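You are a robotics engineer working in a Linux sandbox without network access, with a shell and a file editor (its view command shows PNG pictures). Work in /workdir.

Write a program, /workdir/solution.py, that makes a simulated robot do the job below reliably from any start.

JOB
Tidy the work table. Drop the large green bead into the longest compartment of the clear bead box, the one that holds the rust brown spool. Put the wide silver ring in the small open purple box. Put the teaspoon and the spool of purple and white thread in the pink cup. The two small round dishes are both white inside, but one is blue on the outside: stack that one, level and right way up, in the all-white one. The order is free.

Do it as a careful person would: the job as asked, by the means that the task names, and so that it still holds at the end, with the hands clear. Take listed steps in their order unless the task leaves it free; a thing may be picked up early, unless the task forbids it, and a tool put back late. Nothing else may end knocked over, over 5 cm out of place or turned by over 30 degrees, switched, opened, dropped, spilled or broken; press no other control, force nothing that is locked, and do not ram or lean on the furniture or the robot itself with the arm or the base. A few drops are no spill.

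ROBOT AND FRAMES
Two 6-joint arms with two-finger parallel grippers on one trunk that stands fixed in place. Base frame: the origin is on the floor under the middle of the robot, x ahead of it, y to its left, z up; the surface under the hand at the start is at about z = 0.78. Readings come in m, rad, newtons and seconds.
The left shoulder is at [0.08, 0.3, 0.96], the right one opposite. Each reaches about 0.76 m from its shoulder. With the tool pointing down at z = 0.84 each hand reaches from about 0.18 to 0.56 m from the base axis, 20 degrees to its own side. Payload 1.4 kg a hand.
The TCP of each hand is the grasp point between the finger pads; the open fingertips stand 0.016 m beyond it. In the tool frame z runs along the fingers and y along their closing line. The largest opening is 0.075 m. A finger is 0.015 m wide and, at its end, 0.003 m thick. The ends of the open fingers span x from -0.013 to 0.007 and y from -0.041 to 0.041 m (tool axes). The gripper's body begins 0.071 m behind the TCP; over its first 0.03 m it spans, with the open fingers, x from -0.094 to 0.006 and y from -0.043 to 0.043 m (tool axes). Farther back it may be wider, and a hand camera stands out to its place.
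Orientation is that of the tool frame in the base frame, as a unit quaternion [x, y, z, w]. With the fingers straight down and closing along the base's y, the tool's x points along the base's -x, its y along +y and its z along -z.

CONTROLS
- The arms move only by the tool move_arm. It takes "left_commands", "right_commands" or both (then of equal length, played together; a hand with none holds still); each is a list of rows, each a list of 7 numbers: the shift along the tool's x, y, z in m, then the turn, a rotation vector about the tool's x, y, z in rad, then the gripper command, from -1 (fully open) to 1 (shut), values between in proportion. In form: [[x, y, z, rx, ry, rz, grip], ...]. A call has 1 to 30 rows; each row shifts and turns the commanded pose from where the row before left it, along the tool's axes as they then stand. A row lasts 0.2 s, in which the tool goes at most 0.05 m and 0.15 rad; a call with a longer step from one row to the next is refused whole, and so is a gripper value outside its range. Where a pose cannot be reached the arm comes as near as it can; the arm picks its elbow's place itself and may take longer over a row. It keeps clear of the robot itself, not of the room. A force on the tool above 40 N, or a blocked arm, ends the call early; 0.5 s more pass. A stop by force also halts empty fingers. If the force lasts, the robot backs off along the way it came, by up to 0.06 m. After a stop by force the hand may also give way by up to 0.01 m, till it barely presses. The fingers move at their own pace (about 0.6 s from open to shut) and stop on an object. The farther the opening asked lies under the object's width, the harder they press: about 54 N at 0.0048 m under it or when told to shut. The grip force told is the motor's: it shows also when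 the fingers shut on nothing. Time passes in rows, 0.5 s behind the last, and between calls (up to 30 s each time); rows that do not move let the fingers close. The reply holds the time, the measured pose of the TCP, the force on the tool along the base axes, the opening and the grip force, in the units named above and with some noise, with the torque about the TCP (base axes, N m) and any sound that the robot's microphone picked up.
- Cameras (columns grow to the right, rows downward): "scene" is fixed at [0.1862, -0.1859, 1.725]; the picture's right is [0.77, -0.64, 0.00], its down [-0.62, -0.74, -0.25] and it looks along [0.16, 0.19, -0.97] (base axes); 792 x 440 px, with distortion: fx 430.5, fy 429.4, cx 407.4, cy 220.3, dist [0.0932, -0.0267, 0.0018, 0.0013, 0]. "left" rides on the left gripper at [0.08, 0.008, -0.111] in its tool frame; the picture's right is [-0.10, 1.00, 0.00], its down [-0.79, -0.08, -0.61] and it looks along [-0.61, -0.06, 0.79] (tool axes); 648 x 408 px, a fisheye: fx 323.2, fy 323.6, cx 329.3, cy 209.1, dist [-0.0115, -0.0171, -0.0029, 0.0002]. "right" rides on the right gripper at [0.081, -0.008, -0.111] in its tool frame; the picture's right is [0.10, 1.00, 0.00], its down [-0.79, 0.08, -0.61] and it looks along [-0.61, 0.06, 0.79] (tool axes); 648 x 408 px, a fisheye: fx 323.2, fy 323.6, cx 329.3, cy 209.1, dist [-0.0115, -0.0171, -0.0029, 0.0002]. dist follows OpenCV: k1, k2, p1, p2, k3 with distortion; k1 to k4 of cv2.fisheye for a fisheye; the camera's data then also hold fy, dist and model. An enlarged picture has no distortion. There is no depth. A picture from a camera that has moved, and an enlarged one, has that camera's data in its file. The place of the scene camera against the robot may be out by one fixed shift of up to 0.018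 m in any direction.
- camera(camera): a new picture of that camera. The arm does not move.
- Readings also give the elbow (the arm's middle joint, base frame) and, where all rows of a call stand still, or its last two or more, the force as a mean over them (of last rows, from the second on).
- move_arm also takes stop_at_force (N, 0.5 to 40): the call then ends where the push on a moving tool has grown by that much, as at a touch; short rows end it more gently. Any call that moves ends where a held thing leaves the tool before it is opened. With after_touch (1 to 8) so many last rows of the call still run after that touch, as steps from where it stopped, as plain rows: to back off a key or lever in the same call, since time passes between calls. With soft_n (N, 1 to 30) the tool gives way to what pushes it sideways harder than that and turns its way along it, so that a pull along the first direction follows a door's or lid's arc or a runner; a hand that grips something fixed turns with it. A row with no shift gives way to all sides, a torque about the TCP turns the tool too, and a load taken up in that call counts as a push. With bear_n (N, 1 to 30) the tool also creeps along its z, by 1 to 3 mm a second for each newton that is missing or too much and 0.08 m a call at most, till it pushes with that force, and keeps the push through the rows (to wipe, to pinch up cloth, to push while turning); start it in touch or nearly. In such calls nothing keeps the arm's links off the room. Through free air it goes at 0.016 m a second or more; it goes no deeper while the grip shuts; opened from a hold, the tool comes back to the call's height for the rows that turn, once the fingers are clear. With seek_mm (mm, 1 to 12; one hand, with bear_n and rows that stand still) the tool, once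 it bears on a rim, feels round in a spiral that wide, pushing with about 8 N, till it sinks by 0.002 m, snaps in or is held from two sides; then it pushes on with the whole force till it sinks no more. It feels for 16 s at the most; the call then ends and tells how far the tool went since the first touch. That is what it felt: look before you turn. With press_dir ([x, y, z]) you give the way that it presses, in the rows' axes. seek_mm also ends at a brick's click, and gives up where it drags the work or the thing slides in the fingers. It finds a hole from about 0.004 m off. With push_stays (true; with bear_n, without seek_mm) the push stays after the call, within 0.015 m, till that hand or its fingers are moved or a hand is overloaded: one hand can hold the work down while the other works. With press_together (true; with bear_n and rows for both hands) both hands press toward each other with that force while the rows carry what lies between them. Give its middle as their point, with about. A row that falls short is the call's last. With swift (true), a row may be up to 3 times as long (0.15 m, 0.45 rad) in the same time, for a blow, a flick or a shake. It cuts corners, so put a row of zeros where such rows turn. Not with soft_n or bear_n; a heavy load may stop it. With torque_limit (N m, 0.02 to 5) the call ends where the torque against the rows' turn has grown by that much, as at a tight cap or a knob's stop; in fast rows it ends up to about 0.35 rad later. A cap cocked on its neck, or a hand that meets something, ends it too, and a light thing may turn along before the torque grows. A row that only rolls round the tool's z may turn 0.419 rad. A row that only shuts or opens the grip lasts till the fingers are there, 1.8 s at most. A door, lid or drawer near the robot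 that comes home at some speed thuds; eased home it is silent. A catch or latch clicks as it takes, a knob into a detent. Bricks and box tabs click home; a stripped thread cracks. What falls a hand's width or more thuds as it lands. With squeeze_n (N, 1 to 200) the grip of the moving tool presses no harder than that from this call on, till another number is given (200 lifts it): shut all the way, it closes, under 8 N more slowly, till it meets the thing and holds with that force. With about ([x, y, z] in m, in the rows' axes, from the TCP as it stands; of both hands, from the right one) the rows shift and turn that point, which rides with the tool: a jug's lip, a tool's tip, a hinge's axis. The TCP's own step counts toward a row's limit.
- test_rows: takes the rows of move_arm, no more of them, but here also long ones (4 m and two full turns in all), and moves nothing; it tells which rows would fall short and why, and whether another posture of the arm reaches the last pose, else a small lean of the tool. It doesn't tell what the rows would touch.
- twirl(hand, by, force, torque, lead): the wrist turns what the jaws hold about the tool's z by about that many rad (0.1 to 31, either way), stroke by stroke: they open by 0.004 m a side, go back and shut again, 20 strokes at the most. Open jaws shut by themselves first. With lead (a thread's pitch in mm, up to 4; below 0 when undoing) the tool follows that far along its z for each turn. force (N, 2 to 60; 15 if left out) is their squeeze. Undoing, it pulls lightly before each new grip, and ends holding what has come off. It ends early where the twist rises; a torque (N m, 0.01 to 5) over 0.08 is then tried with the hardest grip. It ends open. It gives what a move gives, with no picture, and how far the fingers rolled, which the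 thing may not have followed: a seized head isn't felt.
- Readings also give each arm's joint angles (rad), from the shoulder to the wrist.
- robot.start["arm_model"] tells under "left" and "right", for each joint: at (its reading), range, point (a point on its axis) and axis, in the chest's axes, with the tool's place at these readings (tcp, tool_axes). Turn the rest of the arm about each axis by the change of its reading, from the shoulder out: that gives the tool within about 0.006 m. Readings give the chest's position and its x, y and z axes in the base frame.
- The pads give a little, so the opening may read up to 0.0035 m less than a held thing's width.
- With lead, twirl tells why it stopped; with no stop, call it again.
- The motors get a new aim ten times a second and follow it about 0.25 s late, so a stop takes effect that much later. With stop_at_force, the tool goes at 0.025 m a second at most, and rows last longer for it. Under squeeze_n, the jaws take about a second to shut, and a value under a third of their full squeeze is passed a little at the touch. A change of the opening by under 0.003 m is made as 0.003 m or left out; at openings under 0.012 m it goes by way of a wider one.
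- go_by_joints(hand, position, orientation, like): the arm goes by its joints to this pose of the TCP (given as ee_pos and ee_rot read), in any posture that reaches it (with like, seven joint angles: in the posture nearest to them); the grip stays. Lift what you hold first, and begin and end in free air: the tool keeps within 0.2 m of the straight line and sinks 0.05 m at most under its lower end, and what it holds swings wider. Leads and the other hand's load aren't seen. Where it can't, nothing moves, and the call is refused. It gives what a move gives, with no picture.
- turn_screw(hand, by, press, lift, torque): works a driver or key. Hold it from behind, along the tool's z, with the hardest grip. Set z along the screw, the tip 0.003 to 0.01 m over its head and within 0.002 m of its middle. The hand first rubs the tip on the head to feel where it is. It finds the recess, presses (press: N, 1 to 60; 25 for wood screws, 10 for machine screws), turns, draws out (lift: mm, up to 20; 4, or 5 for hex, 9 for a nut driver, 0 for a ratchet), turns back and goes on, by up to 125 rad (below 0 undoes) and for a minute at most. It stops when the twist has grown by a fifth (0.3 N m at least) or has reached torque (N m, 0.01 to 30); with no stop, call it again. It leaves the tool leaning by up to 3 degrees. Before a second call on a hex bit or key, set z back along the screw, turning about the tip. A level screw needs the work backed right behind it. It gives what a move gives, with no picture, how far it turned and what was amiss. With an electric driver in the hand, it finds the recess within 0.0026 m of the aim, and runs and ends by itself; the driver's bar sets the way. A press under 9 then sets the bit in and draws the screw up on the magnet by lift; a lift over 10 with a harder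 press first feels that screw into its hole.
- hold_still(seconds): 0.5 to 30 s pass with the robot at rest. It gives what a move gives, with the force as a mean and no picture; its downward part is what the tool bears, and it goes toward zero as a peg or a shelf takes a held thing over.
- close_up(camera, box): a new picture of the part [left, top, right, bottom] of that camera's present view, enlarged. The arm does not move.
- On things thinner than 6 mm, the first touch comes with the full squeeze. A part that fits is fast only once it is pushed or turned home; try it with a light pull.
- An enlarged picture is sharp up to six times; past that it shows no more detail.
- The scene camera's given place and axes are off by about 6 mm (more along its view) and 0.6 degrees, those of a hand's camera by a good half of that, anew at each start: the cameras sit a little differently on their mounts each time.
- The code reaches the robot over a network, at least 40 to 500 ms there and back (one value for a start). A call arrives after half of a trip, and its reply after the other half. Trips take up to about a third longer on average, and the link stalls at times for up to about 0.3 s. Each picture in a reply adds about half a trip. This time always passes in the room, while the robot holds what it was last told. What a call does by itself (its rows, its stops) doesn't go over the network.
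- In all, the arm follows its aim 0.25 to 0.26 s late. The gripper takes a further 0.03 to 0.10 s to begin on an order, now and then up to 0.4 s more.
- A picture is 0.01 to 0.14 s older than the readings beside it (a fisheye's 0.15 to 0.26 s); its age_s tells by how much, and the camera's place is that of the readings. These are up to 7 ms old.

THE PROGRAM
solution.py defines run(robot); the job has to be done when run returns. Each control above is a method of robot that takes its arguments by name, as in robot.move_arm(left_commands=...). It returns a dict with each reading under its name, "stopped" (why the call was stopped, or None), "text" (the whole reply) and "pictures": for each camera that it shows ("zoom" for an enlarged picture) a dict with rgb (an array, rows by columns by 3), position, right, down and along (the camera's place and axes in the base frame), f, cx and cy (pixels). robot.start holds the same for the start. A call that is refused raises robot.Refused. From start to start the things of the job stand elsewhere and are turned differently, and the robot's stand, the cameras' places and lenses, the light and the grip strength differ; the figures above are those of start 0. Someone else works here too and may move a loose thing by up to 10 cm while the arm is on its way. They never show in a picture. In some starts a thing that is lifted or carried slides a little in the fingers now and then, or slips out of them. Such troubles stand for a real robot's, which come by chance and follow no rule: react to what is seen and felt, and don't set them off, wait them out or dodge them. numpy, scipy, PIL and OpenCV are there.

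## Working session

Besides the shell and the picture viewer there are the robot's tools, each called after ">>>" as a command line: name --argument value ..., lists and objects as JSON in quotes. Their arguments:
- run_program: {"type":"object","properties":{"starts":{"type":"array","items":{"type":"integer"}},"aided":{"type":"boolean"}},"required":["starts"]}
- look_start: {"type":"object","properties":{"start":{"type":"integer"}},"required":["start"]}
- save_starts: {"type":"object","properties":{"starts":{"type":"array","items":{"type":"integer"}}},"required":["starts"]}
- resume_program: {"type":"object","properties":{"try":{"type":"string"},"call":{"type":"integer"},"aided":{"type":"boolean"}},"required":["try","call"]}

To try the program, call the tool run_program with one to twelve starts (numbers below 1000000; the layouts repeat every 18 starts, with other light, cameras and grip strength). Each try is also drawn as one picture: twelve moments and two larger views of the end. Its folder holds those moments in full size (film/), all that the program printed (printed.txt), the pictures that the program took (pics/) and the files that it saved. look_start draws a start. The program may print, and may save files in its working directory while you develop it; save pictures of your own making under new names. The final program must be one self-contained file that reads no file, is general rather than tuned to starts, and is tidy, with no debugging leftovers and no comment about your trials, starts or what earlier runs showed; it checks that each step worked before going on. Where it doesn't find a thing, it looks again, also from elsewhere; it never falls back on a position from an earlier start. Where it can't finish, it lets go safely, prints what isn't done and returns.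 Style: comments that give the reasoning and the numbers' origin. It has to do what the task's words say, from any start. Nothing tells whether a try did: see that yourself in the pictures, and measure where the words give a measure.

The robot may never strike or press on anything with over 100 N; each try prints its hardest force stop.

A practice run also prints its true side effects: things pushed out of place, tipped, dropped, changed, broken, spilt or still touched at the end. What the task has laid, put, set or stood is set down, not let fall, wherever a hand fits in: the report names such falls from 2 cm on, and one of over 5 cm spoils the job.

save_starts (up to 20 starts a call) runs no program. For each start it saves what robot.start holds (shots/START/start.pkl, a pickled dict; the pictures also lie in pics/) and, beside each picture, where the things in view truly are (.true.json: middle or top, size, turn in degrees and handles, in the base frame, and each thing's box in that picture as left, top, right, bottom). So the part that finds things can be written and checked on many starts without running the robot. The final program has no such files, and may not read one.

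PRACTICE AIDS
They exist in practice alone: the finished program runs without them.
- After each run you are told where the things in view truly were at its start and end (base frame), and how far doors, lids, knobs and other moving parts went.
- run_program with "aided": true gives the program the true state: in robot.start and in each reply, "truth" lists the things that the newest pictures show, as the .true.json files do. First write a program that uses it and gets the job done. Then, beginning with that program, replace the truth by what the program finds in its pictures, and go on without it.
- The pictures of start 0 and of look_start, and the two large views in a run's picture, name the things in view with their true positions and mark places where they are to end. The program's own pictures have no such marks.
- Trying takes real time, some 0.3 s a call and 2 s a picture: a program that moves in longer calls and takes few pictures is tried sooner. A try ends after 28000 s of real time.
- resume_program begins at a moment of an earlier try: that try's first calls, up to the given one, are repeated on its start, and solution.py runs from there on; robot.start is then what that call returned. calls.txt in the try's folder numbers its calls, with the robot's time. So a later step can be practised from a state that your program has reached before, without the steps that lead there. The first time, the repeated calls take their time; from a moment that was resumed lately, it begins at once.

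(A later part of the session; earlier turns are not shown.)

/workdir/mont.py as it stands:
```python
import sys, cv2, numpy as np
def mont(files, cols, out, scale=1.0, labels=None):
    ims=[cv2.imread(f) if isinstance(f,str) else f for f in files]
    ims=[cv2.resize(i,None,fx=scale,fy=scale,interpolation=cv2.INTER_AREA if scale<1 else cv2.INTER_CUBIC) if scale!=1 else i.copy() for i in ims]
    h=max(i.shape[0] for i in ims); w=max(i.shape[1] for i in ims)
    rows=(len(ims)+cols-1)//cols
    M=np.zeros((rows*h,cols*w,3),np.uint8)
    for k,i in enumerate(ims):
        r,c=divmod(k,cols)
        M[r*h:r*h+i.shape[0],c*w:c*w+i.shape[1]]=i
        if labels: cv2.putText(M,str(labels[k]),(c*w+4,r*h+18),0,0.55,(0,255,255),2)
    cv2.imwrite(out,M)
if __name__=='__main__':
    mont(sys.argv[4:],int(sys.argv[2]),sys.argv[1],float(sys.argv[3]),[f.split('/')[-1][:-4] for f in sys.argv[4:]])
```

```bash
cd /workdir; cat src/e_jobs.py
```

```text
# ------------------------------------------------------------------ the five jobs

HEADINGS = rad(np.arange(-180, 180, 15))
SLANTS = rad([-25, -10, 0, 8, 14, 20, 27, 34, 40])      # of the fingers along a long thing
LIFT = 0.07 * UP                    # enough for a dish that swings down in the fingers to come clear
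NO_PLACE = -1000.0                  # the score of a hold in which a thing cannot go into its goal


class Options:
    """Tool poses to choose from. Costs are reckoned in millimetres of lost clearance. The hand
    comes by the stops of way, and leaves to go; both are given as offsets from the pose."""

    def __init__(self, tcps, axes, cost, way=None, go=LIFT):
        self.tcps, self.axes, self.cost = tcps, axes, cost
        if way is None:     # down to a thing on the table: a look from far, one from just over it, a last stop
            way = [0.058 * UP - 0.05 * axes[..., 2], 0.036 * UP, 0.01 * UP]
        *self.way, self.go = (np.broadcast_to(offset, tcps.shape) for offset in (*way, go))

    def __getitem__(self, index):
        return Options(self.tcps[index], self.axes[index], self.cost[index],
                       [stop[index] for stop in self.way], self.go[index])

    def course(self, arm):
        """The postures at all stops of the way in, at the pose, and at the end of the way out."""
        return np.array([arm.kin.solve(self.tcps + offset, self.axes) for offset in (*self.way, 0, self.go)])


def pinch(points, axes, depth):
    """The TCPs that bring these points between the pads, with the fingers' lowest corner depth below."""
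    x, z = grid(np.arange(-0.03, 0.0061, 0.001), np.arange(TIP - 0.025, TIP + 1e-6, 0.001))
    pad = np.stack([x, 0 * x, z], -1)[x >= np.interp(-z, -FINGER[:, 0], FINGER[:, 1]) - 1e-6]
    heights = axes[:, 2] @ pad.T
    heights -= heights.min(1, keepdims=True) + depth
    weights = np.exp(-(heights / 0.0012) ** 2 - ((pad - [0, 0, TIP]) ** 2).sum(1) / 0.02 ** 2)
    return points - apply(axes, weights @ pad / weights.sum(1, keepdims=True))


def round_about(point, depth, cost_of_tilt):
    """Grasps from above of a thing that is round about the vertical through this point."""
    heading, tilt = grid(HEADINGS, rad([-24, -12, 0, 12, 24, 34, 42, 48]))
    axes = tool_axes(heading, tilt)
    return Options(pinch(point, axes, depth), axes, cost_of_tilt * np.abs(tilt))


def slanting(toward, camera, slant, aside):
    """Tool axes for a long thing that lies along toward: the fingers slant that way and lean
    aside round it; the camera is ahead of them (1) or behind them (-1)."""
    return turn(aside[:, None] * toward) @ tool_axes(heading_of(toward) + np.pi * (camera > 0), -camera * slant)


def lowered(held, axes, own_point, places, floor):
    """The TCPs that bring a point of the held thing over these places, and its lowest point to floor."""
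    tcps = places - axes @ held.at(own_point)
    tcps[:, 2] = floor - (axes[:, 2] @ held.at(held.shape.points).T).min(1)
    return tcps


def hanging(direction, heading, lean, aside):
    """Tool axes that point a direction of the tool's x-z plane down, with the fingers toward
    heading; its upper end then leans back toward the hand by lean, and sideways by aside."""
    tilt = np.arctan2(direction[0], direction[2])
    heading = heading + np.pi * (tilt < 0)
    return turn(aside[:, None] * level(heading)) @ tool_axes(heading, tilt - np.sign(tilt) * lean)


def room_in_cup(cup, points):
    """How far inside the cup's wall these points are; ample for those above its rim."""
    own = cup.own(points)
    inside = np.interp(own[..., 2], [CUP_FLOOR, CUP_HEIGHT], CUP_INSIDE) - np.hypot(own[..., 0], own[..., 1])
    return np.where(own[..., 2] < CUP_HEIGHT + 0.01, inside, 1.0).min(-1)


def slid(arm, views, shifts, swings, others):
    """The held thing as the views show it, if it has slid by about one of these shifts along itself and
    swung by about one of these angles round the pads. Across itself it cannot slide far and stay held."""
    thing, (tcp, axes) = arm.carried(), arm.pose
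    along, normal, pads = thing.axes[:, 0], axes[:, 1], tcp + TIP / 2 * axes[:, 2]
    guesses = [thing.moved(shift * along).swung(pads, swing * normal) for shift, swing in zip(*grid(shifts, swings))]
    ways = np.array([[*0.003 * along, 0, 0, 0], [*0.0004 * np.cross(normal, along), 0, 0, 0],
                     [*0.05 * np.cross(normal, thing.middle - pads), *0.05 * normal]])
    return best_fit(guesses, views, ways, others)


class Job:
    """One thing and where it goes."""
    name = goal = None
    opening = width = None      # fingers apart on the way in; least and most reading on the thing
    squeeze = 25                # newtons
    looks = 2                   # at so many stops of the way to the goal the hand looks
    watched = False             # whether the other hand then looks on from the side
    after = ()                  # what has to be in the goal first
    elevations = (1.4, 0.9, 0.9)    # of the looks that check the outcome

    def grasps(self, thing):
        raise NotImplementedError

    def places(self, bench, arm, held):
        raise NotImplementedError

    def least_score(self, bench):
        """With no better score for its place, the thing is rather laid out anew and taken again."""
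        return NO_PLACE

    def in_hand(self, bench, arm, view, beside):
        """The held thing as the hand's view and the views from beside show it; None if they do not."""
        return None

    def spot(self, bench):
        """Where to look for the thing once it is in its goal."""
        return bench.things[self.goal].middle

    def sees_goal(self, bench, views):
        return bench.follow_up(self.goal, views)

    def resting(self, bench, views):
        """The thing as these views show it in its goal; None if it is not rightly there."""
        raise NotImplementedError


class BeadJob(Job):
    name, goal, opening, width = "bead", "bead box", 0.036, (0.009, 0.021)
    elevations = (1.4, 1.1, 1.1)

    def grasps(self, thing):
        return round_about(thing.middle, 0.006, 6)

    def places(self, bench, arm, held):
        """As deep in the free half of the compartment as the fingers fit. The box is far off, so the hand leans over
        its front rows, at worst nearly level and high up; but with one finger under the bead, that would stay on it."""
        case = bench.things[self.goal]
        either_way = rad(np.arange(-60, 61, 15))
        heading, tilt, roll, along, fall = grid(either_way, rad(np.arange(25, 91, 5)), either_way,
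                                                [0.045, 0.06], np.geomspace(0.02, 0.11, 15))
        axes = tool_axes(heading, tilt, roll)
        places = case.at(np.stack([along, np.full_like(along, CELL_Y), 0 * along], -1))
        tcps = lowered(held, axes, held.shape.middle, places, case.position[2] + 0.002 + fall)
        over = 0.045 * UP - 0.02 * axes[:, :, 2]
        side_by_side = np.abs(axes[:, 2, 1]) < 0.55     # the fingers close within 33 degrees of level
        return Options(tcps, axes, 300 * fall + 60 * np.abs(along - 0.06), [over, 0.35 * over], over)[side_by_side]

    def spot(self, bench):
        return bench.things[self.goal].at(np.array([0.06, CELL_Y, 0.01]))

    def resting(self, bench, views):
        """The walls hide it from some sides, so each view is tried by itself. Against the near wall it shows
        only through that, with a contrast of 0.2 to 0.3; but nothing else in there is green."""
        case = bench.things[self.goal]
        floor = case.at(np.array([0, CELL_Y, 0.002]))
        half = np.abs(case.axes[:2, :2]) @ [CASE_HALF[0], CELL_HALF]
        low, high = floor[:2] - half, floor[:2] + half
        for view in views:
            for thing in candidates("pale bead", [view], low, high, lambda points: floor[2], [], 0.15):
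                x, y, _ = case.own(thing.middle)
                if abs(y - CELL_Y) < CELL_HALF - 0.005 and abs(x) < CASE_HALF[0]:
                    return thing.named(self.name)
        return None


class RingJob(Job):
    name, goal, opening, width = "ring", "purple box", 0.047, (0.022, 0.032)

    def grasps(self, thing):
        # The ring is 6 mm high, so the fingertips go right down to the table.
        return round_about(thing.middle - 0.0015 * UP, 0.003, 10)

    def places(self, bench, arm, held):
        box = bench.things[self.goal]
        heading, tilt, roll, fall = grid(HEADINGS, rad([0, 12, 24, 34]), rad(np.arange(-180, 180, 45)),
                                         [0.005, 0.008, 0.012, 0.016])
        axes = tool_axes(heading, tilt, roll)
        slant = np.arccos(np.clip(axes[:, 2] @ held.axes[:, 2], -1, 1))
        tcps = lowered(held, axes, held.shape.middle, box.position, box.position[2] + BOX_FLOOR + fall)
        return Options(tcps, axes, 1200 * fall + 10 * slant, [0.075 * UP, 0.03 * UP, 0.01 * UP])

    def resting(self, bench, views):
        box = bench.things[self.goal]
        floor = box.at(BOX_FLOOR * UP)
        for thing in candidates(self.name, views, floor[:2] - 0.04, floor[:2] + 0.04, lambda points: floor[2], []):
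            if np.abs(box.own(thing.middle)[:2]).max() < 0.035:
                return thing
        return None


class DishJob(Job):
    """The dish is wider than the fingers open, so it is pinched by its wall, one finger in it and one under it."""
    name, goal, opening, width, squeeze = "blue dish", "white dish", 0.02, (0.007, 0.015), 45
    SLOPE = rad(42)

    def grasps(self, thing):
        heading, roll = grid(rad(np.arange(-180, 180, 7.5)), rad([-90, 90]))
        axes = thing.axes @ tool_axes(heading, np.pi / 2 - self.SLOPE, roll)
        rim, back = thing.at(0.0225 * UP - 0.0535 * level(heading)), -axes[:, :, 2]
        # The pads widen toward -x, so their middle is 4 mm that way. The thin lip gives no hold; from a centimetre
        # under it the wall reads 11 mm thick, most of it outside the rim's line, so the fingers keep 3.5 mm that way.
        tcps = rim + axes @ [0.004, 0, 0.014 - TIP] - 0.0035 * np.sign(axes[:, 2:, 1]) * axes[:, :, 1]
        return Options(tcps, axes, 0 * heading, [0.07 * back + 0.04 * UP, 0.04 * back, 0.012 * back])

    def places(self, bench, arm, held):
        under = bench.things[self.goal]
        axes = turn(rad(np.arange(-180, 180, 7.5))[:, None] * UP) @ held.axes.T
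        tcps = under.position + (NESTED + 0.003) * UP - axes @ held.position
        way = [LIFT + 0.015 * UP, 0.025 * UP, 0.01 * UP]
        return Options(tcps, axes, np.zeros(len(axes)), way, -0.04 * axes[:, :, 2])

    def in_hand(self, bench, arm, view, beside):
        """By its rim or, if it has swung down so far that the hand sees that edge on, by its blue outside."""
        dish, (tcp, axes) = fit_rim(arm.carried(), [view]), arm.pose
        if dish.contrast > RIM_SEEN:
            return dish
        as_taken, pads = arm.carried().named("dish's outside"), tcp + TIP / 2 * axes[:, 2]
        guesses = [as_taken.moved(out * axes[:, 2]).swung(pads, axes @ [down, aside, 0])
                   for down, aside, out in zip(*grid(rad(np.arange(-60, 61, 7.5)), rad([-20, 0, 20]), [0, 0.008]))]
        outside = best_fit(guesses, [view], ANY_WAY[:5], [])
        return outside.named(self.name) if outside.contrast > SURE and outside.seen > 0.4 else None

    @staticmethod
    def stacked(rim, under):
        """Whether a rim is level, and as high as that of a dish in the one under it."""
        return (rim.contrast > RIM_SEEN and rim.axes[2, 2] > np.cos(rad(6))
                and abs(rim.position[2] - under.position[2] - NESTED) < 0.006)

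    def sees_goal(self, bench, views):
        """The upper dish hides the lower one, so the stack is known by its rim's height."""
        under = bench.things[self.goal]
        old = under.position
        for rim in candidates(self.name, views, *strayed_from(old), lambda points: old[2] + NESTED, []):
            rim = fit_rim(rim, views)
            if self.stacked(rim, under):
                if np.linalg.norm((rim.position - old)[:2]) > 0.02:
                    bench.things[self.goal] = under.moved((rim.position - old) * [1, 1, 0])
                return True
        return bench.follow_up(self.goal, views)

    def resting(self, bench, views):
        under = bench.things[self.goal]
        dish = fit_rim(Thing(self.name, under.position + NESTED * UP, np.eye(3)), views)
        centred = np.linalg.norm((dish.position - under.position)[:2]) < 0.012
        return dish if centred and self.stacked(dish, under) else None


class SpoolJob(Job):
    """The spool is longer than the cup is wide. It is taken near one end with the fingers slanting
    along it, so that it can be stood up in the cup without the hand lying flat."""
    name, goal, opening, width, watched = "spool", "cup", 0.056, (0.03, 0.042), True
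    elevations = (1.0, 1.0, 1.0)    # from straight above one looks through its core

    def grasps(self, thing):
        if abs(thing.axes[2, 0]) > 0.7:     # it has come to stand on end
            return round_about(thing.middle + 0.031 * UP, 0.007, 0)
        end, from_middle, camera, slant, aside = grid([-1, 1], [0.0, 0.025, 0.031], [-1, 1], SLANTS,
                                                      rad([-20, -10, 0, 10, 20]))
        toward = end[:, None] * thing.axes[:, 0]        # from the fingers to the end that goes down
        axes = slanting(toward, camera, slant, aside)
        tcps = pinch(thing.middle - from_middle[:, None] * toward, axes, 0.010)
        cost = 10 * np.abs(aside) + 300 * np.abs(from_middle - 0.025) + 20 * np.maximum(0.3 - slant, 0)
        return Options(tcps, axes, cost)

    def places(self, bench, arm, held):
        cup = bench.things[self.goal]
        end = np.sign(held.axes[:, 0] @ (held.middle - [0, 0, TIP / 2]))
        heading, lean, aside, fall = grid(HEADINGS, rad([-6, 0, 6, 12]), rad([-8, 0, 8]),
                                          [0.003, 0.007, 0.012, 0.018, 0.026, 0.035])
        axes = hanging(end * held.axes[:, 0], heading, lean, aside)
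        foot = held.shape.middle + [end * SPOOL_HALF, 0, 0]
        tcps = lowered(held, axes, foot, cup.position, cup.position[2] + CUP_FLOOR + fall)
        room = room_in_cup(cup, in_base(tcps, axes, held.at(held.shape.points)))
        cost = 700 * fall + 30 * np.hypot(lean, aside) + 3000 * np.maximum(0.003 - room, 0)
        at_rim = (CUP_HEIGHT - CUP_FLOOR - fall)[:, None] * UP
        way = [at_rim + 0.03 * UP, at_rim + 0.008 * UP, at_rim - 0.016 * UP, 0.015 * UP]
        return Options(tcps, axes, cost, way)[room > 0]

    def least_score(self, bench):
        return NO_PLACE if self.name in bench.laid_anew else -16        # that of a fall of 2.5 cm

    def in_hand(self, bench, arm, view, beside):
        # It is still above the cup, so what is seen of the cup bounds it.
        spool = slid(arm, [view, *beside[-1:]], [-0.012, 0, 0.012], rad(np.arange(-40, 41, 5)),
                     bench.besides(self.name, self.goal))
        return spool if spool.match > FAIR else None

    def resting(self, bench, views):
        """Its top stands out of the cup; its foot is as nearly under that as the wall allows."""
        cup = bench.things[self.goal]
        guesses = [Thing("spool's top", cup.at(np.array([x, y, CUP_FLOOR + 2 * SPOOL_HALF])), np.eye(3))
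                   for x, y in zip(*grid(*[np.arange(-0.03, 0.031, 0.0075)] * 2))]
        top = best_fit(guesses, views, ANY_WAY[:3], [])
        x, y, z = cup.own(top.position)
        if top.contrast < FAIR or np.hypot(x, y) > 0.036 or not 0.085 < z < 0.11:
            return None
        foot = cup.at(np.array([x, y, 0]) * min(1, 0.007 / (np.hypot(x, y) + 1e-9)) + CUP_FLOOR * UP)
        along = unit(top.position - foot)
        axes = turn(heading_of(along) * UP) @ turn([0, -np.arcsin(along[2]), 0])
        return Thing(self.name, top.position - axes @ [SPOOL_HALF, 0, SPOOL_RADIUS], axes)


class SpoonJob(Job):
    """The spoon goes in bowl first beside the spool, and is held slantwise like it.
    It would tip the light cup if that were empty."""
    name, goal, opening, width, watched, looks = "spoon", "cup", 0.028, (0.002, 0.013), True, 4
    after = ("spool",)
    elevations = (0.8, 0.8, 1.2)
    POINT = np.array([0.07, 0, 0.011])      # the bowl's tip

    def grasps(self, thing):
        along, camera, slant, aside = grid([-0.018, -0.026, -0.034], [-1, 1], SLANTS, rad([-10, 0, 10]))
        axes = slanting(thing.axes[:, 0], camera, slant, aside)
        points = thing.at(np.stack([along, 0 * along, np.full_like(along, 0.005)], -1))
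        # The fingertips just touch the table; when the hand leans, the lower one does.
        higher = self.opening / 2 * np.abs(np.sin(aside)) - 0.001
        cost = 25 * np.abs(aside) - 150 * along + 20 * np.maximum(0.1 - slant, 0)
        return Options(pinch(points, axes, 0.005) + higher[:, None] * UP, axes, cost)

    def places(self, bench, arm, held):
        """The bowl goes down by the wall, beyond the spool (side 1) or on the hand's side of it."""
        cup, spool = bench.things[self.goal], bench.things["spool"]
        heading, lean, side, fall = grid(HEADINGS, rad([-10, -5, 0, 5, 10, 15]), [-1, 1], [0.012, 0.018, 0.026, 0.035])
        axes = hanging(held.axes[:, 0], heading, lean, 0 * lean)
        outward = side[:, None] * level(heading)
        # The bowl is 9 mm deep, and its middle 23 mm from its tip.
        radius = np.interp(CUP_FLOOR + fall + 0.023, [CUP_FLOOR, CUP_HEIGHT], CUP_INSIDE) - 0.009
        tcps = lowered(held, axes, np.array([0.047, 0, 0.007]), cup.position + radius[:, None] * outward,
                       cup.position[2] + CUP_FLOOR + fall)
        # Where the spool leans, and where the handle would push its top aside, is the worse side.
        leans = outward @ (spool.middle + np.sign(spool.axes[2, 0]) * SPOOL_HALF * spool.axes[:, 0] - cup.position)
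        pushed = np.maximum(leans + SPOOL_RADIUS - radius + 0.06 * np.tan(side * lean), 0)
        cost = 400 * fall + 3 * (side < 0) + 500 * (leans + pushed)
        # The other hand has to see it between the pads from their side, which it cannot do from far round the cup.
        cost += 14 * np.maximum(0.6 - np.abs(axes[:, :2, 1] @ unit((cup.position - bench.other(arm).kin.base)[:2])), 0)
        # The point passes the spool's top far out, and only then, just over the rim, comes inward.
        off_middle = ((tcps + axes @ held.at(self.POINT) - cup.position) * outward).sum(1)
        out = (CUP_INSIDE[1] - 0.005 - off_middle)[:, None] * outward
        at_rim = (CUP_HEIGHT - CUP_FLOOR - fall)[:, None] * UP
        over, back = at_rim + 0.04 * UP + out, -level(heading)
        # The first two stops are off to the side, so that the watching hand sees what lies behind the spoon.
        way = [over + 0.05 * back, over + 0.025 * back, over,
               at_rim + 0.008 * UP + out, at_rim - 0.002 * UP + 0.5 * out, 0.5 * at_rim]
        return Options(tcps, axes, cost, way, 0.06 * UP - 0.03 * axes[:, :, 2])

    def in_hand(self, bench, arm, view, beside):
        if len(beside) < 3:
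            return None
        spoon = slid(arm, beside[-1:], [-0.014, -0.007, 0, 0.007, 0.014], rad(np.arange(-45, 46, 2.5)),
                     bench.besides(self.name))
        return spoon if spoon.contrast > 0.3 else None

    def resting(self, bench, views):
        cup, guesses = bench.things[self.goal], []
        leanings = grid(rad(np.arange(-180, 180, 7.5)), rad(np.arange(0, 41, 4)), [-0.018, 0.0, 0.018])
        for heading, lean, back in zip(*leanings):
            axes = turn(heading * UP) @ turn([0, np.pi / 2 + lean, 0])
            tip = cup.at((CUP_FLOOR + 0.003) * UP) + back * level(heading)
            guesses.append(Thing("spoon's handle", tip - axes @ self.POINT, axes))
        handle = best_fit(guesses, views, ANY_WAY[:5], bench.besides(self.name))
        spoon = handle.named(self.name)
        return spoon if handle.contrast > 0.3 and -0.01 < room_in_cup(cup, spoon.at(self.POINT)[None]) < 0.04 else None


# Small things first; the spool before the spoon, which then fills the gap that is left.
JOBS = [BeadJob(), RingJob(), DishJob(), SpoolJob(), SpoonJob()]


# ------------------------------------------------------------------ choosing poses

def rate(bench, arm, options, opening, skip=(), held=None, held_skip=(), least_slack=0.04):
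    """A score for each option: room round the hand and in the joints, less its cost."""
    course = options.course(arm)
    slack = arm.slack(course).min(0)
    ease = np.interp(slack, [0.02, 0.04, 0.22], [-2.0, 1.0, 5.5])
    plain = np.where(slack > least_slack, ease - options.cost - arm.dislike(course[0]), -np.inf)
    scores = np.full(len(plain), -np.inf)
    order = np.argsort(-plain)[:np.isfinite(plain).sum()]
    for first in range(0, len(order), 300):
        some = order[first:first + 300]
        if plain[some[0]] < scores.max() - 8:   # the rest could hardly catch up
            break
        fingers, rest = np.full(len(some), 0.008), np.full(len(some), 0.025)
        for q in np.roll(course[::-1], -1, axis=0):     # the pose itself first, as it rules out the most
            now = bench.clearances(arm, q[some], opening, skip)
            fingers, rest = np.minimum(fingers, now[0]), np.minimum(rest, now[1])
            if held is not None:
                rest = np.minimum(rest, 0.006 + bench.load_clearance(arm, held, q[some], held_skip) * 4)
            keep = (fingers > 0.0015) & (rest > 0.004)
            some, fingers, rest = some[keep], fingers[keep], rest[keep]
            if not len(some):
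                break
        scores[some] = plain[some] + 1200 * (fingers - 0.008) + 500 * (rest - 0.025)
    return scores


def plan_place(bench, arm, job, held, stop=None):
    """Score and best pose to let go in. If the hand is at a stop of its way there, it would rather stay on that way."""
    options = job.places(bench, arm, held)
    if stop is not None:
        tcp, axes = arm.pose
        options.cost = (options.cost + 12 * np.linalg.norm(turn_between(axes, options.axes), axis=1)
                        + 200 * np.linalg.norm(options.tcps + options.way[stop] - tcp, axis=1))
    # The dish's lower finger has to go right down to the other dish's wall.
    skip = (job.name, job.goal) if isinstance(job, DishJob) else (job.name,)
    # A real hold is a millimetre or two off the planned one, which should not rule out the planned place.
    least_slack, leeway = (0.02, 3) if held is arm.held else (0.04, 0)
    scores = rate(bench, arm, options, job.width[1] + 0.006, skip, held, (job.name, job.goal, *job.after), least_slack)
    least = job.least_score(bench) - leeway if stop is None else NO_PLACE
    return (scores.max(), options[scores.argmax()]) if (scores > least).any() else (-np.inf, None)


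def plan_grasp(bench, job):
    """Score, arm and grasp that do best for both taking the thing and putting it down. The score
    is minus infinity if the grasp only serves to lay the thing out anew."""
    thing, best, plan = bench.things[job.name], -np.inf, (-np.inf, None, None)
    options = job.grasps(thing)
    for arm in bench.arms:
        scores, tried = rate(bench, arm, options, job.opening, (job.name,)), []
        for k in np.argsort(-scores):
            if scores[k] + 6 <= best or len(tried) == 24:       # no place scores over 6
                break
            held = thing.into(options.tcps[k], options.axes[k])
            # Grasps that hold the thing alike would be put down alike.
            mark = np.append(held.axes[:, 0 if thing.shape.period else 2] * thing.shape.radius, held.middle)
            if all(np.linalg.norm(mark - earlier) > 0.004 for earlier in tried):
                tried.append(mark)
                place = plan_place(bench, arm, job, held)[0]
                total = scores[k] + max(place, job.least_score(bench) - 15)     # the detour has its own risks
                if total > best:
                    best, plan = total, (scores[k] + place, arm, options[k])
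    return plan


def plan_laying(bench, arm, job):
    """A pose in which to lay the held thing down again: where it was taken or, if it cannot be
    taken to its goal from there, on free table nearby and turned so that it can."""
    def prospect(option):
        bench.things[job.name] = held.out_of(option.tcps, option.axes)
        score = plan_grasp(bench, job)[0]
        del bench.things[job.name]
        return score

    tcp, axes, held = arm.taken_at
    back = Options(tcp[None], axes[None], np.zeros(1), [LIFT])[0]
    if np.isfinite(prospect(back)):
        return back
    x, y, swing = grid(*[np.arange(-0.16, 0.161, 0.04)] * 2, rad(np.arange(-180, 180, 30)))
    tcps = tcp + np.stack([x, y, np.full_like(x, TABLE - bench.ground(held.out_of(tcp, axes).middle))], -1)
    turned = turn(swing[:, None] * UP) @ axes
    points = in_base(tcps, turned, held.at(held.shape.points))
    room = np.minimum(bench.distance(points, give=0.1), TRUNK(points) - 0.04).min(1)
    options = Options(tcps, turned, 20 * np.hypot(x, y) - 200 * np.minimum(room, 0.07), [LIFT])
    fitting = (room > 0.025) & (bench.ground(points).max(1) == TABLE) & bench.surely_table(points).all(1)
    scores = np.full(len(x), -np.inf)
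    scores[fitting] = rate(bench, arm, options[fitting], job.opening)
    # The best spot for each way of turning it; the first with a good prospect will do.
    spots = [np.where(swing == angle, scores, -np.inf).argmax() for angle in np.unique(swing[np.isfinite(scores)])]
    best, plan = -np.inf, back
    for k in sorted(spots, key=lambda k: -scores[k]):
        if best < -8 and (score := prospect(options[k])) > best:
            best, plan = score, options[k]
    return plan
```

```bash
cd /workdir; cat src/f_work.py; cat corpus.py; cat t55.py; cat spoonstat.py
```

```text
# ------------------------------------------------------------------ taking and putting

def holds(arm):
    return arm.opening > 0.0008     # shut on nothing the fingers read zero


def check_grip(arm):
    if not holds(arm):
        raise Setback(f"the {arm.held.name} has left the fingers")


def approach(bench, arm, option):
    """Travel to the first stop of the way in. False if the robot would not go the whole course."""
    course = option.course(arm)
    return bench.travel(arm, course[0], course[1:])


def come_to(bench, job):
    """Bring an open hand to the first stop of its way to the job's thing. Returns the arm, the grasp,
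    and the thing as it was planned for; from there all is seen to stand as the plan has it."""
    for _ in range(8):
        bench.park(*bench.arms)
        _, arm, grasp = plan_grasp(bench, job)
        if grasp is None:
            raise Setback(f"no hand can take the {job.name} where it lies")
        before = dict(bench.things)
        arm.set_opening(job.opening)
        if approach(bench, arm, grasp):
            views = [arm.look()]
            bench.notice_changes(views)
            if bench.in_sight(job.name, views) and all(apart(before[key], bench.things[key]) < 0.01 for key in before):
                return arm, grasp, before[job.name]
    raise Setback(f"no hand gets to the {job.name}")


def take(bench, job):
    """Take the job's thing and lift it. Returns the arm that holds it."""
    def aim():      # the grasp moves along with the thing
        now = bench.things[job.name]
        swing = now.axes @ planned.axes.T
        if np.linalg.norm(turn_between(planned.axes, now.axes)) > 0.3 or apart(planned, now) > 0.015:
            raise Setback(f"the {job.name} is not where it was")
        return now.middle + swing @ (grasp.tcps - planned.middle), swing @ grasp.axes

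    arm, grasp, planned = come_to(bench, job)
    # Should this go fail, the next is rather made in another way; the more so, the oftener it has.
    arm.shunned.append((arm.intended, 4 + arm.dislike(arm.intended)))
    for deeper in (0.0, 0.003):
        tcp, axes = aim()
        arm.advance(tcp + grasp.way[1], axes, 0.07)
        if not bench.follow_up(job.name, [arm.look()]):
            raise Setback(f"the {job.name} is not where it was")
        tcp, axes = aim()
        if not all(arm.advance(tcp + offset, axes, 0.04) for offset in (*grasp.way[1:], deeper * axes[:, 2])):
            raise Setback(f"something is in the way to the {job.name}")
        arm.set_opening(0.0, job.squeeze)
        if job.width[0] < arm.opening < job.width[1]:
            break
        arm.set_opening(job.opening)            # at best they have caught its edge
        arm.come_out()
    else:
        raise Setback(f"the fingers have not closed on the {job.name}")
    # Closing centres the thing between the pads; along them it is where the hand has got to.
    arm.held = bench.things.pop(job.name).into(tcp + axes @ ((arm.pose[0] - tcp) @ axes * [1, 0, 1]), axes)
    arm.taken_at, arm.way_back = (tcp, axes, arm.held), [tcp + grasp.go]
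    arm.come_out()
    check_grip(arm)
    return arm


def post_watcher(bench, arm, point):
    """A hand's own camera sees a long thing end on, so the other hand comes to look at this point from
    the side, from where it leaves the first one room to go on. Returns its view, in a list, if it can."""
    watcher, ahead = bench.other(arm), arm.pose[1][:, 2]
    for _ in range(3):
        views = bench.look_at(point, 0.6, [watcher], [ahead, -ahead])
        if not views or arm.allows(np.array(arm.ahead)):
            return views
        watcher.shunned.append((watcher.intended, np.inf))
    bench.park(watcher)
    return []


def look_on(bench, watcher, beside):
    """Add a view of the watching hand to its earlier ones. It has not moved, so bare metal shows as a change."""
    beside.append(bench.look(watcher))
    if len(beside) > 2:
        beside[-1].take_changes_for("silver", beside[:2])


def close_in(bench, arm, job, place, beside):
    """At the first stops of the way to the goal, see how the goal stands and how the thing is held,
    and mend the plan. Returns the place, or None if the hand has to come anew."""
    for stop in range(job.looks):
        if stop and not arm.advance(place.tcps + place.way[stop], place.axes):
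            return None
        check_grip(arm)
        view = arm.look()
        if beside:
            look_on(bench, bench.other(arm), beside)
        elif job.watched and not stop:
            beside += post_watcher(bench, arm, bench.things[job.goal].position + 0.11 * UP)
        was = arm.carried()
        arm.held = (job.in_hand(bench, arm, view, beside) or was).into(*arm.pose)
        bench.notice_changes([view, *beside[-1:]])
        if not stop and not bench.in_sight(job.goal, [view, *beside]):
            return None
        place = plan_place(bench, arm, job, arm.held, stop)[1]
        # At the last stop the thing is too near its goal for more than a small correction.
        if place is None or stop == job.looks - 1 and apart(was, arm.carried()) > 0.012:
            return None
        tcp = place.tcps + place.way[stop]
        if np.linalg.norm(tcp - arm.pose[0]) > 0.03 or np.linalg.norm(turn_between(arm.pose[1], place.axes)) > 0.6:
            return None                 # too far to go there straight
        if not arm.advance(tcp, place.axes):
            return None
    return place


def put(bench, arm, job):
    """Carry the held thing to its goal and set it down. Returns the watching hand's view of the outcome, if any."""
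    hindered = False
    for _ in range(8):
        arm.come_out()
        bench.park(bench.other(arm))
        place, beside = plan_place(bench, arm, job, arm.held)[1], []
        if place is None:
            break
        if not approach(bench, arm, place):
            continue
        first, place = arm.intended, close_in(bench, arm, job, place, beside)
        arm.shunned.append((first, 2))
        if place and all(arm.advance(place.tcps + offset, place.axes, 0.04) for offset in place.way[job.looks:]):
            arm.advance(place.tcps, place.axes, 0.03)       # if it stops short here, it rests already
            check_grip(arm)
            let_go(bench, arm, place.tcps + place.go)
            if len(beside) > 2:     # back where the watching hand first saw it, the hand is no change
                arm.slide(place.tcps + place.way[0])
                look_on(bench, bench.other(arm), beside)
                return beside[-1:]
            return []
        if arm.way_back and arm.held_up:
            if hindered:
                raise Setback(f"something is in the way into the {job.goal}")
            hindered = True
    raise Setback(f"the {job.name} cannot be put down as it is held")


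def let_go(bench, arm, way_out):
    arm.set_opening(arm.opening + 0.009)
    bench.things[arm.held.name], arm.held, arm.way_back = arm.carried(), None, [way_out]
    arm.come_out()


def lay_down(bench, arm):
    """Set the held thing down on a spot from which it can be taken anew, or else right under the hand."""
    bench.park(bench.other(arm))
    job = next(job for job in JOBS if job.name == arm.held.name)
    any(approach(bench, arm, plan_laying(bench, arm, job)) for _ in range(3))
    bench.laid_anew.add(job.name)
    arm.held = (job.in_hand(bench, arm, arm.look(), []) or arm.carried()).into(*arm.pose)
    (tcp, axes), thing = arm.kin.pose(arm.intended), arm.carried()
    drop = thing.at(thing.shape.points)[:, 2].min() - bench.ground(thing.middle) - 0.002
    for rest in (0.04, 0.025, 0.01, 0.0):
        if rest < drop and not arm.advance(tcp - (drop - rest) * UP, axes):
            break
    let_go(bench, arm, arm.pose[0] - 0.04 * axes[:, 2] + 0.02 * UP)


def clear_hands(bench):
    """Take the hands out from among the things, empty, and park them."""
    for _ in range(3):
        try:
            for arm in bench.arms:
                if arm.held:
                    arm.send([STILL] * 3)           # lets the fingers shut if the thing is gone
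                    if not holds(arm):
                        bench.things[arm.held.name], arm.held = arm.carried(), None
                if not arm.held and arm.asked_opening == 0:
                    arm.set_opening(arm.opening + 0.012)
                arm.come_out()
                if arm.held:
                    lay_down(bench, arm)
            bench.park(*bench.arms)
            return
        except MISHAPS as setback:
            print(f"Setback: {setback}.")


def is_done(bench, job, beside=()):
    """Whether the job's thing rests in its goal, by the watching hand's view or by looks from two or three sides."""
    for views in itertools.chain([beside] if beside else [], bench.look_round(job.spot(bench), job.elevations)):
        thing = job.resting(bench, views) if job.sees_goal(bench, views) else None
        if thing is not None:
            bench.things[job.name], bench.inside[job.name] = thing, job.goal
            return True
    return False


def do(bench, job, amiss):
    """Up to five goes at one job, given what was amiss with it before.
    Returns what still is, or None once it is seen to be done."""
    if any(name not in bench.inside for name in job.after):
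        return f"it has to go in after the {job.after[0]}"
    for arm in bench.arms:
        arm.shunned = []
    for _ in range(5):
        try:
            if job.goal not in bench.things and not bench.find_again(job.goal):
                return f"the {job.goal} is nowhere to be seen"
            if amiss and job.goal == "cup" and bench.cup_has_fallen():
                return "the cup has been knocked over"
            if amiss or job.name not in bench.things:
                found = bench.find_again(job.name)
                # It may have fallen into its goal, or have lain there unseen.
                if not found or np.linalg.norm((bench.things[job.name].middle - job.spot(bench))[:2]) < 0.07:
                    if is_done(bench, job):
                        return None
                if not found:
                    return "it is nowhere to be seen"
            if is_done(bench, job, put(bench, take(bench, job), job)):
                return None
            amiss = f"it is not seen to rest in the {job.goal}"
        except MISHAPS as setback:
            amiss = str(setback)
        print(f"Setback with the {job.name}: {amiss}.")
        clear_hands(bench)
    return amiss


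def run(robot):
    bench, amiss = Bench(robot), {}
    try:
        bench.survey()
        for name in sorted({name for job in JOBS for name in (job.name, job.goal)} - set(bench.things)):
            bench.find_again(name)      # before any hand goes down, since it could be in the way
        for job in 2 * JOBS:            # what fails at first gets a second turn
            if job.name not in bench.inside:
                amiss[job] = do(bench, job, amiss.get(job))
    except MISHAPS as setback:
        print(f"Setback: {setback}.")
    clear_hands(bench)
    for job in JOBS:
        if job.name in bench.inside:
            print(f"The {job.name} is in the {job.goal}.")
        else:
            print(f"Not done: the {job.name} in the {job.goal}; {amiss.get(job, 'the work broke off')}.")
"""cache of check views: /tmp/corp/<kind>_<run>_<k>.pkl"""
from fake import *
import re, copy, multiprocessing as mp
os.makedirs('/tmp/corp',exist_ok=True)
def groups(d):
    L=open(d+'/trace.txt').read().split('\n'); out=[]
    for i,l in enumerate(L):
        m=re.search(r'DONE (spool|spoon|bead) (True|False)|(EXTRA) (spoon|spool|bead)',l)
        if m:
            ps=[]; j=i-1
            while j>0 and not re.search('RELEASE|opening|found|DONE|EXTRA',L[j]):
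                if '  look' in L[j]: ps.append(int(re.search(r' p(\d+)',L[j]).group(1)))
                j-=1
            out.append((m.group(1) or m.group(4),m.group(2),ps[::-1]))
    return out
def pack(v):
    d={k:x for k,x in vars(v).items() if k in('rgb','focal','middle','lens','position','axes','clear','wood','tcp','tool','opening','file')}
    return d
def unpack(d):
    v=View.__new__(View); v.__dict__.update(d); v.classes={}; return v
def one(d):
    name=d.split('/')[-1]
    if glob.glob('/tmp/corp/*_%s_*'%name): return
    G=[g for g in groups(d) if len(g[2])>1]
    if not G: return
    try: B,V=replay(d,22,{p for g in G for p in g[2]})
    except Exception as e: print(d,'fail',repr(e)); return
    for k,(job,ok,ps) in enumerate(G):
        vs=[V[p] for p in ps]
        pickle.dump(dict(views=[pack(v) for v in vs],things={n:(t.position,t.axes) for n,t in vs[-1].things.items()},truth=vs[-1].truth,ok=ok),open('/tmp/corp/%s_%s_%d.pkl'%(job,name,k),'wb'))
def load(f):
    D=pickle.load(open(f,'rb')); D['views']=[unpack(v) for v in D['views']]; D['things']={n:Thing(n,*x) for n,x in D['things'].items()}; return D
if __name__=='__main__':
    with mp.Pool(3) as p: p.map(one,[os.path.dirname(f) for f in sorted(glob.glob('runs/*/bench.pkl'))],1)
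    def save(job,name,k,vs,B,truth): pickle.dump(dict(views=[pack(v) for v in vs],things={n:(t.position,t.axes) for n,t in B.things.items()},truth=truth,ok='False'),open('/tmp/corp/%s_%s_%d.pkl'%(job,name,k),'wb'))
    if not glob.glob('/tmp/corp/*038_start314*'):
        for d,gs,T in (('038_start314',[(393,396,399),(444,447,450),(463,466,469)],[0.439,-0.199,0.853]),('038_start313',[(410,413,416)],[0.405,0.074,0.853])):
            B,view=fake_run('runs/'+d)
            for k,g in enumerate(gs):
                vs=[view(p,0.016) for p in g]
                for n in ('spoon','spool','ring','bead'): B.things.pop(n,None)
                B.follow_up('cup',vs); s=SpoolJob().resting(B,vs)
                if s: B.things['spool']=s
                save('spoon',d,k,vs,B,{'spoon':{'centre':T}})
        B,view=fake_run('runs/039_start323')
        for k,g in enumerate([(102,106,110),(165,168,171),(414,417,420)]):
            save('bead','039_start323',k,[view(p,0.026 if p not in(106,171,420) else .075) for p in g],B,{'bead':{'centre':[0.748,0.086,0.795]},'cell':{'top':[0.76,0.1,0.786]}})
from corpus import *
def odd(v,k=31,s=0.3):
    logs=np.log(v.smooth()); b=np.clip((logs-2)*70,0,255).astype(np.uint8)
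    d=(b.astype(np.float32)-cv2.medianBlur(b,k))/70
    light=d.mean(2); tint=d[...,::2]-d[...,1:2]
    return np.hypot(light/s,np.linalg.norm(tint,axis=2)/0.15)
ims=[]
for f in sorted(glob.glob('/tmp/corp/spoon_*')):
    D=load(f); cup=D['things']['cup']; row=[]
    print(f,len(D['views']),(pos(D['truth']['spoon'])-cup.position).round(3))
    for v in D['views'][-3:]:
        c=v.pixels(cup.position+.1*UP)
        row+=[crop(bgr(v),c,120,.62),crop(cv2.cvtColor(as_bytes(odd(v)*v.clear),cv2.COLOR_GRAY2BGR),c,120,.62)]
    while len(row)<6: row.append(0*row[0])
    ims.append(np.hstack(row))
cv2.imwrite('/tmp/s1.png',np.hstack([np.vstack(ims[:6]),np.vstack(ims[6:12])]))
import glob,re,os,sys
for f in sorted(glob.glob('runs/*/trace.txt')):
    if int(f.split('/')[1][:3])<int(sys.argv[1]): continue
    L=open(f).read().split('\n'); out=[]; on=False; g='?'; z0=0
    for i,l in enumerate(L):
        if 'GRASP spoon' in l:
            on=True; m=re.search(r'GRASP spoon (\S+) (\S+) \[(.*?)\] (h\S+) (t\d+)',l)
            if m: z0=float(m.group(3).split()[2]); g=m.group(2)[0]+' '+m.group(5)
        elif 'GRASP' in l: on=False
        if on and 'opening' in l and '(0.0, 25)' in l:
            m=re.search(r'\(0.0, 25\) (\S+) (\S+) \[(.*?)\]',l); out.append('|%s dz%+.1f o%.1f'%(g,1000*(float(m.group(3).split()[2])-z0),1000*float(m.group(1))))
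        if on and 'PLACE spoon' in l:
            o='%.1f'%(1000*float(re.search(r'open (\S+)',l).group(1)))
            if not out or not out[-1].endswith(o): out.append(o)
        if on and 'SETBACK' in l: out.append('!'+l.split('SETBACK in')[1][-28:])
    if out: print(f.split('/')[1],' '.join(out))
```

```bash
cd /workdir; cat fake.py | head -60; ls /tmp/corp | sed 's/_[0-9]*.pkl//' | cut -d_ -f1 | sort | uniq -c; ls /tmp/corp | grep spoon; cat off.py | head -50; cat dev/full.py | head -120
```

```text
"""replay of a clean run (no log): views from the pictures' json"""
from off import *
import json, os
def pic(f):
    p=json.load(open(f[:-3]+'json')); p={k:np.array(v) if isinstance(v,list) and k!='dist' else v for k,v in p.items()}
    p['rgb']=cv2.imread(f)[...,::-1].copy(); return p
def fake_run(d):
    st=pickle.load(open('shots/%s/start.pkl'%d.split('start')[-1],'rb'))
    B=Bench(Fake(st)); A={a.name:a for a in B.arms}; seat={}
    for n,a in A.items():
        p=pic(f'{d}/pics/000_{n}.png'); seat[n]=View(a,p).seat; a.wood=None
    files=sorted((f for f in glob.glob(d+'/pics/*.png') if not f.split('/')[-1].startswith('000')),key=lambda f:int(f.split('/')[-1].split('_')[0]))
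    def view(f,opening=0.075):
        if isinstance(f,int): f=next(x for x in files if int(x.split('/')[-1].split('_')[0])==f)
        n=f[:-4].split('_')[-1]; a=A[n]; p=pic(f)
        tool=np.array([p['right'],p['down'],p['along']]).T@seat[n][1].T; u,_,vt=np.linalg.svd(tool); tool=u@vt
        q=a.kin.solve(p['position']-tool@seat[n][0]+a.kin.shift,tool)
        a.readings[n+'_joint angles']=np.insert(q,2,0); a.readings[n+'_opening']=opening; a.aim=q
        v=View(a,p); v.file=f
        if a.grain is not None: v.ok=a.grain.locate(v)
        return v
    V=[view(f) for f in files[:22]]; c=d+'/cal.pkl'
    if not os.path.exists(c):
        calibrate(B.arms,V); pickle.dump(([(a.offsets,a.mount,a.kin.shift) for a in B.arms],[v.play for v in V]),open(c,'wb'))
    X,P=pickle.load(open(c,'rb'))
    for a,x in zip(B.arms,X): a.offsets,a.mount,a.kin.shift=x
    for v,p in zip(V,P): v.play=p; v.place()
    B.take_stock(V)
    return B,view
     76 bead
     73 spool
     12 spoon
spoon_009_start0_2.pkl
spoon_010_start16_2.pkl
spoon_010_start2_2.pkl
spoon_010_start7_0.pkl
spoon_013_start16_2.pkl
spoon_013_start16_3.pkl
spoon_031_start109_2.pkl
spoon_035_start218_2.pkl
spoon_038_start313_0.pkl
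spoon_038_start314_0.pkl
spoon_038_start314_1.pkl
spoon_038_start314_2.pkl
"""offline: load a logged run and rebuild arms/views"""
import pickle, glob, sys, time, cv2, numpy as np
from mont import mont
def source():
    return ''.join(open(f).read() for f in sorted(glob.glob('/workdir/src/[a-j]_*.py')))
exec(compile(source(),'sol','exec'))
NAMES={'large green ceramic bead':'bead','wide silver ring':'ring','flat bracelet box':'box','long cell of the bead box':'cell','bead spoon':'spoon','weighing cup':'cup','spool of purple and white waxed thread':'spool','dish for finished pieces':'blue','trinket dish':'white'}
class Fake:
    class Refused(Exception): pass
    def __init__(s,st): s.start=st
def truth_of(r):
    t=r.get('truth') or []
    if isinstance(t,dict): t=t.get('things',t)
    return {NAMES.get(k['name'],k['name']):k for k in t}
def load_run(d,limit=None):
    log=pickle.load(open(d+'/log.pkl','rb')); rd=dict(log[0][3]); rb=Fake(log[0][3])
    arms={n:Arm(rb,n,rd) for n in('left','right')}; views=[]; T=truth_of(log[0][3])
    files=sorted((f for f in glob.glob(d+'/pics/*.png') if not f.split('/')[-1].startswith('000') and not f.endswith('scene.png') and not f.endswith('zoom.png')),key=lambda f:int(f.split('/')[-1].split('_')[0]))
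    k=0
    for name,n,kw,r in log[1:]:
        if name=='note': continue
        if name=='camera':
            c=kw['camera']
            if c=='scene': continue
            p=dict(r['pictures'][c]); p['rgb']=cv2.imread(files[k])[...,::-1].copy()
            v=View(arms[c],p); v.file=files[k]; v.n=n; k+=1; T.update(truth_of(r)); v.truth=dict(T); views.append(v)
            if limit and k>=limit: break
        elif name in('move_arm','hold_still'): rd.update(r)
    return log,list(arms.values()),views,T
def pos(t): return np.array(t.get('centre') or t['top'])
def bgr(v): return np.ascontiguousarray(v.rgb[...,::-1])

def calibrated(d):
    import os
    log,arms,views,T=load_run(d,22); f=d+'/cal.pkl'
    if not os.path.exists(f):
        calibrate(arms,views); pickle.dump(([(a.offsets,a.mount,a.kin.shift) for a in arms],[v.play for v in views]),open(f,'wb'))
    A,P=pickle.load(open(f,'rb'))
    for a,x in zip(arms,A): a.offsets,a.mount,a.kin.shift=x
    for v,p in zip(views,P): v.play=p; v.place()
    return log,arms,views,T
PAL=dict(wood=(60,110,140),white=(255,255,255),green=(0,255,0),pink=(190,160,255),mat=(160,0,160),rust=(0,60,255),purple=(200,0,80),spool=(255,200,0),navy=(255,0,0),yellow=(0,255,255),black=(40,40,40))
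def classpic(v):
    return (np.clip(sum(v.colour(k)[...,None]*np.float32(c) for k,c in PAL.items()),0,255)*v.clear[...,None]).astype(np.uint8)

TN={'bead':'bead','ring':'ring','purple box':'box','cup':'cup','spool':'spool','spoon':'spoon','white dish':'white','blue dish':'blue','bead box':'cell'}
def err(th,T):
    t=T[TN[th.name]]; p=th.at(np.array([0,CELL_Y,0])) if th.name=='bead box' else th.middle
    e=(p-pos(t))*1000; e[2]=(th.position[2]-(t['foot_top_z'][0] if 'foot_top_z' in t else .784))*1000
    P=th.shape.period; dy=np.degrees((heading_of(th.axes[:,0])-rad(t['yaw'])+P/2)%P-P/2) if P else 0
TRACE = open('trace.txt', 'w')
NAMES={'large green ceramic bead':'bead','wide silver ring':'ring','flat bracelet box':'purple box','long cell of the bead box':'bead box','bead spoon':'spoon','weighing cup':'cup','spool of purple and white waxed thread':'spool','dish for finished pieces':'blue dish','trinket dish':'white dish'}
DEV = {}
def tr(*a):
    R = DEV['R']; t = next((l[3]['t'] for l in LOG[::-1] if l[0] != 'note' and 't' in l[3]), 0)
    pics = sum(l[0] == 'camera' for l in LOG)
    print('%3d p%d %5.1f' % (R.n, pics, t), *a, file=TRACE, flush=True)
def mm(v): return '(' + ' '.join('%.1f' % (1000 * x) for x in v) + ')'
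def vs_truth(th):
    T = {NAMES.get(k): v for k, v in DEV['R'].truth.items()}
    p = th.at(np.array([0, CELL_Y, 0])) if th.name == 'bead box' else th.middle
    s = '%s %s c%.2f s%.2f' % (th.name, p.round(3), th.contrast, th.seen)
    if th.name in T:
        t = T[th.name]; P = th.shape.period
        s += ' err' + mm(p - np.array(t.get('centre') or t['top']))
        if P: s += ' %.0f' % np.degrees((heading_of(th.axes[:, 0]) - rad(t['yaw']) + P / 2) % P - P / 2)
    return s
def wrap_fn(owner, name, after=None, before=None):
    f = owner[name] if isinstance(owner, dict) else getattr(owner, name)
    def g(*a, **k):
        if before: before(*a, **k)
        t0 = time.process_time()
        try: r = f(*a, **k)
        except Setback as e:
            if not getattr(e, 'told', 0): tr('SETBACK in', name, e); e.told = 1
            raise
        DEV['dt'] = time.process_time() - t0
        if after: after(r, *a, **k)
        return r
    if isinstance(owner, dict): owner[name] = g
    else: setattr(owner, name, g)
def posetext(tcp, axes):
    z = axes[:, 2]
    return '%s h%d t%d camz%+.0f' % (tcp.round(3), np.degrees(heading_of(z)), np.degrees(np.arccos(np.clip(-z[2], -1, 1))), 1000 * (axes @ CAMERA_SEAT)[2])
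def snap(bench):
    return dict(things={n: (t.position, t.axes) for n, t in bench.things.items()},
                held={a.name: (a.held.name, a.held.position, a.held.axes) for a in bench.arms if a.held})
def after_survey(r, b):
    for th in b.things.values(): tr('survey', vs_truth(th))
    pickle.dump(dict(cal=[(a.offsets, a.mount, a.kin.shift) for a in b.arms], slabs=[s and vars(s) for s in (b.mat, b.scale)], clutter=b.clutter.astype(np.float32), **snap(b)), open('bench.pkl', 'wb'))
G = globals()
wrap_fn(Bench, '__init__', lambda r, b, robot: DEV.update(B=b))
wrap_fn(Bench, 'survey', after_survey)
wrap_fn(Bench, 'follow_up', lambda r, b, n, *a, **k: tr('follow_up', r, vs_truth(b.things[n]) if n in b.things else n))
wrap_fn(Bench, 'find_again', lambda r, b, n: tr('found', r, vs_truth(b.things[n]) if n in b.things else n), lambda b, n, *a: tr('find_again', n))
wrap_fn(Bench, 'travel', lambda r, b, a, g, *x: r or tr('NO WAY', a.name, posetext(*a.kin.pose(g))))
wrap_fn(Arm, 'look', lambda r, a: a.grain and (note('play', r.play), tr('  look', a.name[0], mm(a.pose[0] - a.kin.pose(a.read_angles + a.offsets)[0]))), lambda a: note('state', snap(DEV['B'])))
wrap_fn(Arm, 'advance', lambda r, a, *x, **k: tr('  adv' if r else 'BLOCKED', a.name[0], mm(a.miss), 'lead', mm(a.kin.pose(a.command)[0] - a.kin.pose(a.aim)[0]), 'z%.4f' % a.pose[0][2], 'F', np.round(a.readings[a.name + '_ft_force'])))
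wrap_fn(Arm, 'allows', lambda r, a, p: r or tr('DISALLOWED', a.name, posetext(*a.kin.pose(p[-1])), LOG[-1][3].get('text', '')[:200].replace(chr(10), ' ')))
wrap_fn(Arm, 'set_opening', lambda r, a, *x, **k: tr('  opening', a.name[0], x, a.opening, a.readings[a.name + '_grip_force'], a.pose[0].round(4)))
wrap_fn(G, 'plan_grasp', lambda r, b, j, *a: tr('GRASP' if not any(x.held for x in b.arms) else '  prospect', j.name, '%.0f' % r[0], r[1] and r[1].name, r[1] and posetext(r[2].tcps, r[2].axes), 'cpu%.0f' % DEV['dt']))
def after_place(r, b, arm, j, held, *a):
    if arm.held is held and r[1] is not None:
        th = held.out_of(r[1].tcps, r[1].axes)
        tr('PLACE', j.name, '%.0f' % r[0], posetext(r[1].tcps, r[1].axes), 'low%.3f' % th.at(th.shape.points)[:, 2].min(), 'held', mm(held.middle), held.axes[:, 0].round(2), held.axes[:, 2].round(2), 'c%.2f' % held.contrast, 'open', arm.opening, vs_truth(arm.carried()).split('err')[-1])
wrap_fn(G, 'plan_place', after_place)
wrap_fn(G, 'is_done', lambda r, b, j, *a: tr('DONE', j.name, r, vs_truth(b.things[j.name]) if j.name in b.things else ''))
for n_ in ('take', 'put', 'lay_down', 'close_in'): wrap_fn(G, n_)
_run = run
def run(robot):
    def body(R):
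        DEV['R'] = R; _run(R)
    dev_run(robot, body)

def before_let_go(bench, arm, *a):
    if DEV['R'].truth: DEV['R'].camera(camera=arm.name)
    th = arm.carried()
    tr('RELEASE', vs_truth(th), 'low%.3f' % th.at(th.shape.points)[:, 2].min(), 'tilt', DEV['R'].truth.get({v: k for k, v in NAMES.items()}[th.name], {}).get('tilt'))
wrap_fn(G, 'let_go', None, before_let_go)
def in_hand_after(r, j, b, arm, v, beside):
    if r is not None: tr('HOLD', 'moved %.1f' % (1000 * apart(arm.carried(), r)), 'turn %.1f' % np.degrees(np.linalg.norm(turn_between(arm.carried().axes, r.axes))), vs_truth(r), 'tilt %.0f' % np.degrees(np.arccos(r.axes[2, 2])), DEV['R'].truth.get({v: k for k, v in NAMES.items()}[r.name], {}).get('tilt'))
    elif j.name != 'spoon' or len(beside) > 2: tr('HOLD unseen', j.name)
for c_ in (DishJob, SpoolJob, SpoonJob): wrap_fn(c_, 'in_hand', in_hand_after)
wrap_fn(Bench, 'notice_changes', lambda r, b, *a: [tr('NOTICED', vs_truth(t)) for n, t in b.things.items() if t is not DEV['nb'].get(n)], lambda b, *a: DEV.update(nb=dict(b.things)))
wrap_fn(Bench, 'cup_has_fallen', lambda r, b: tr('cup fallen?', r))
```

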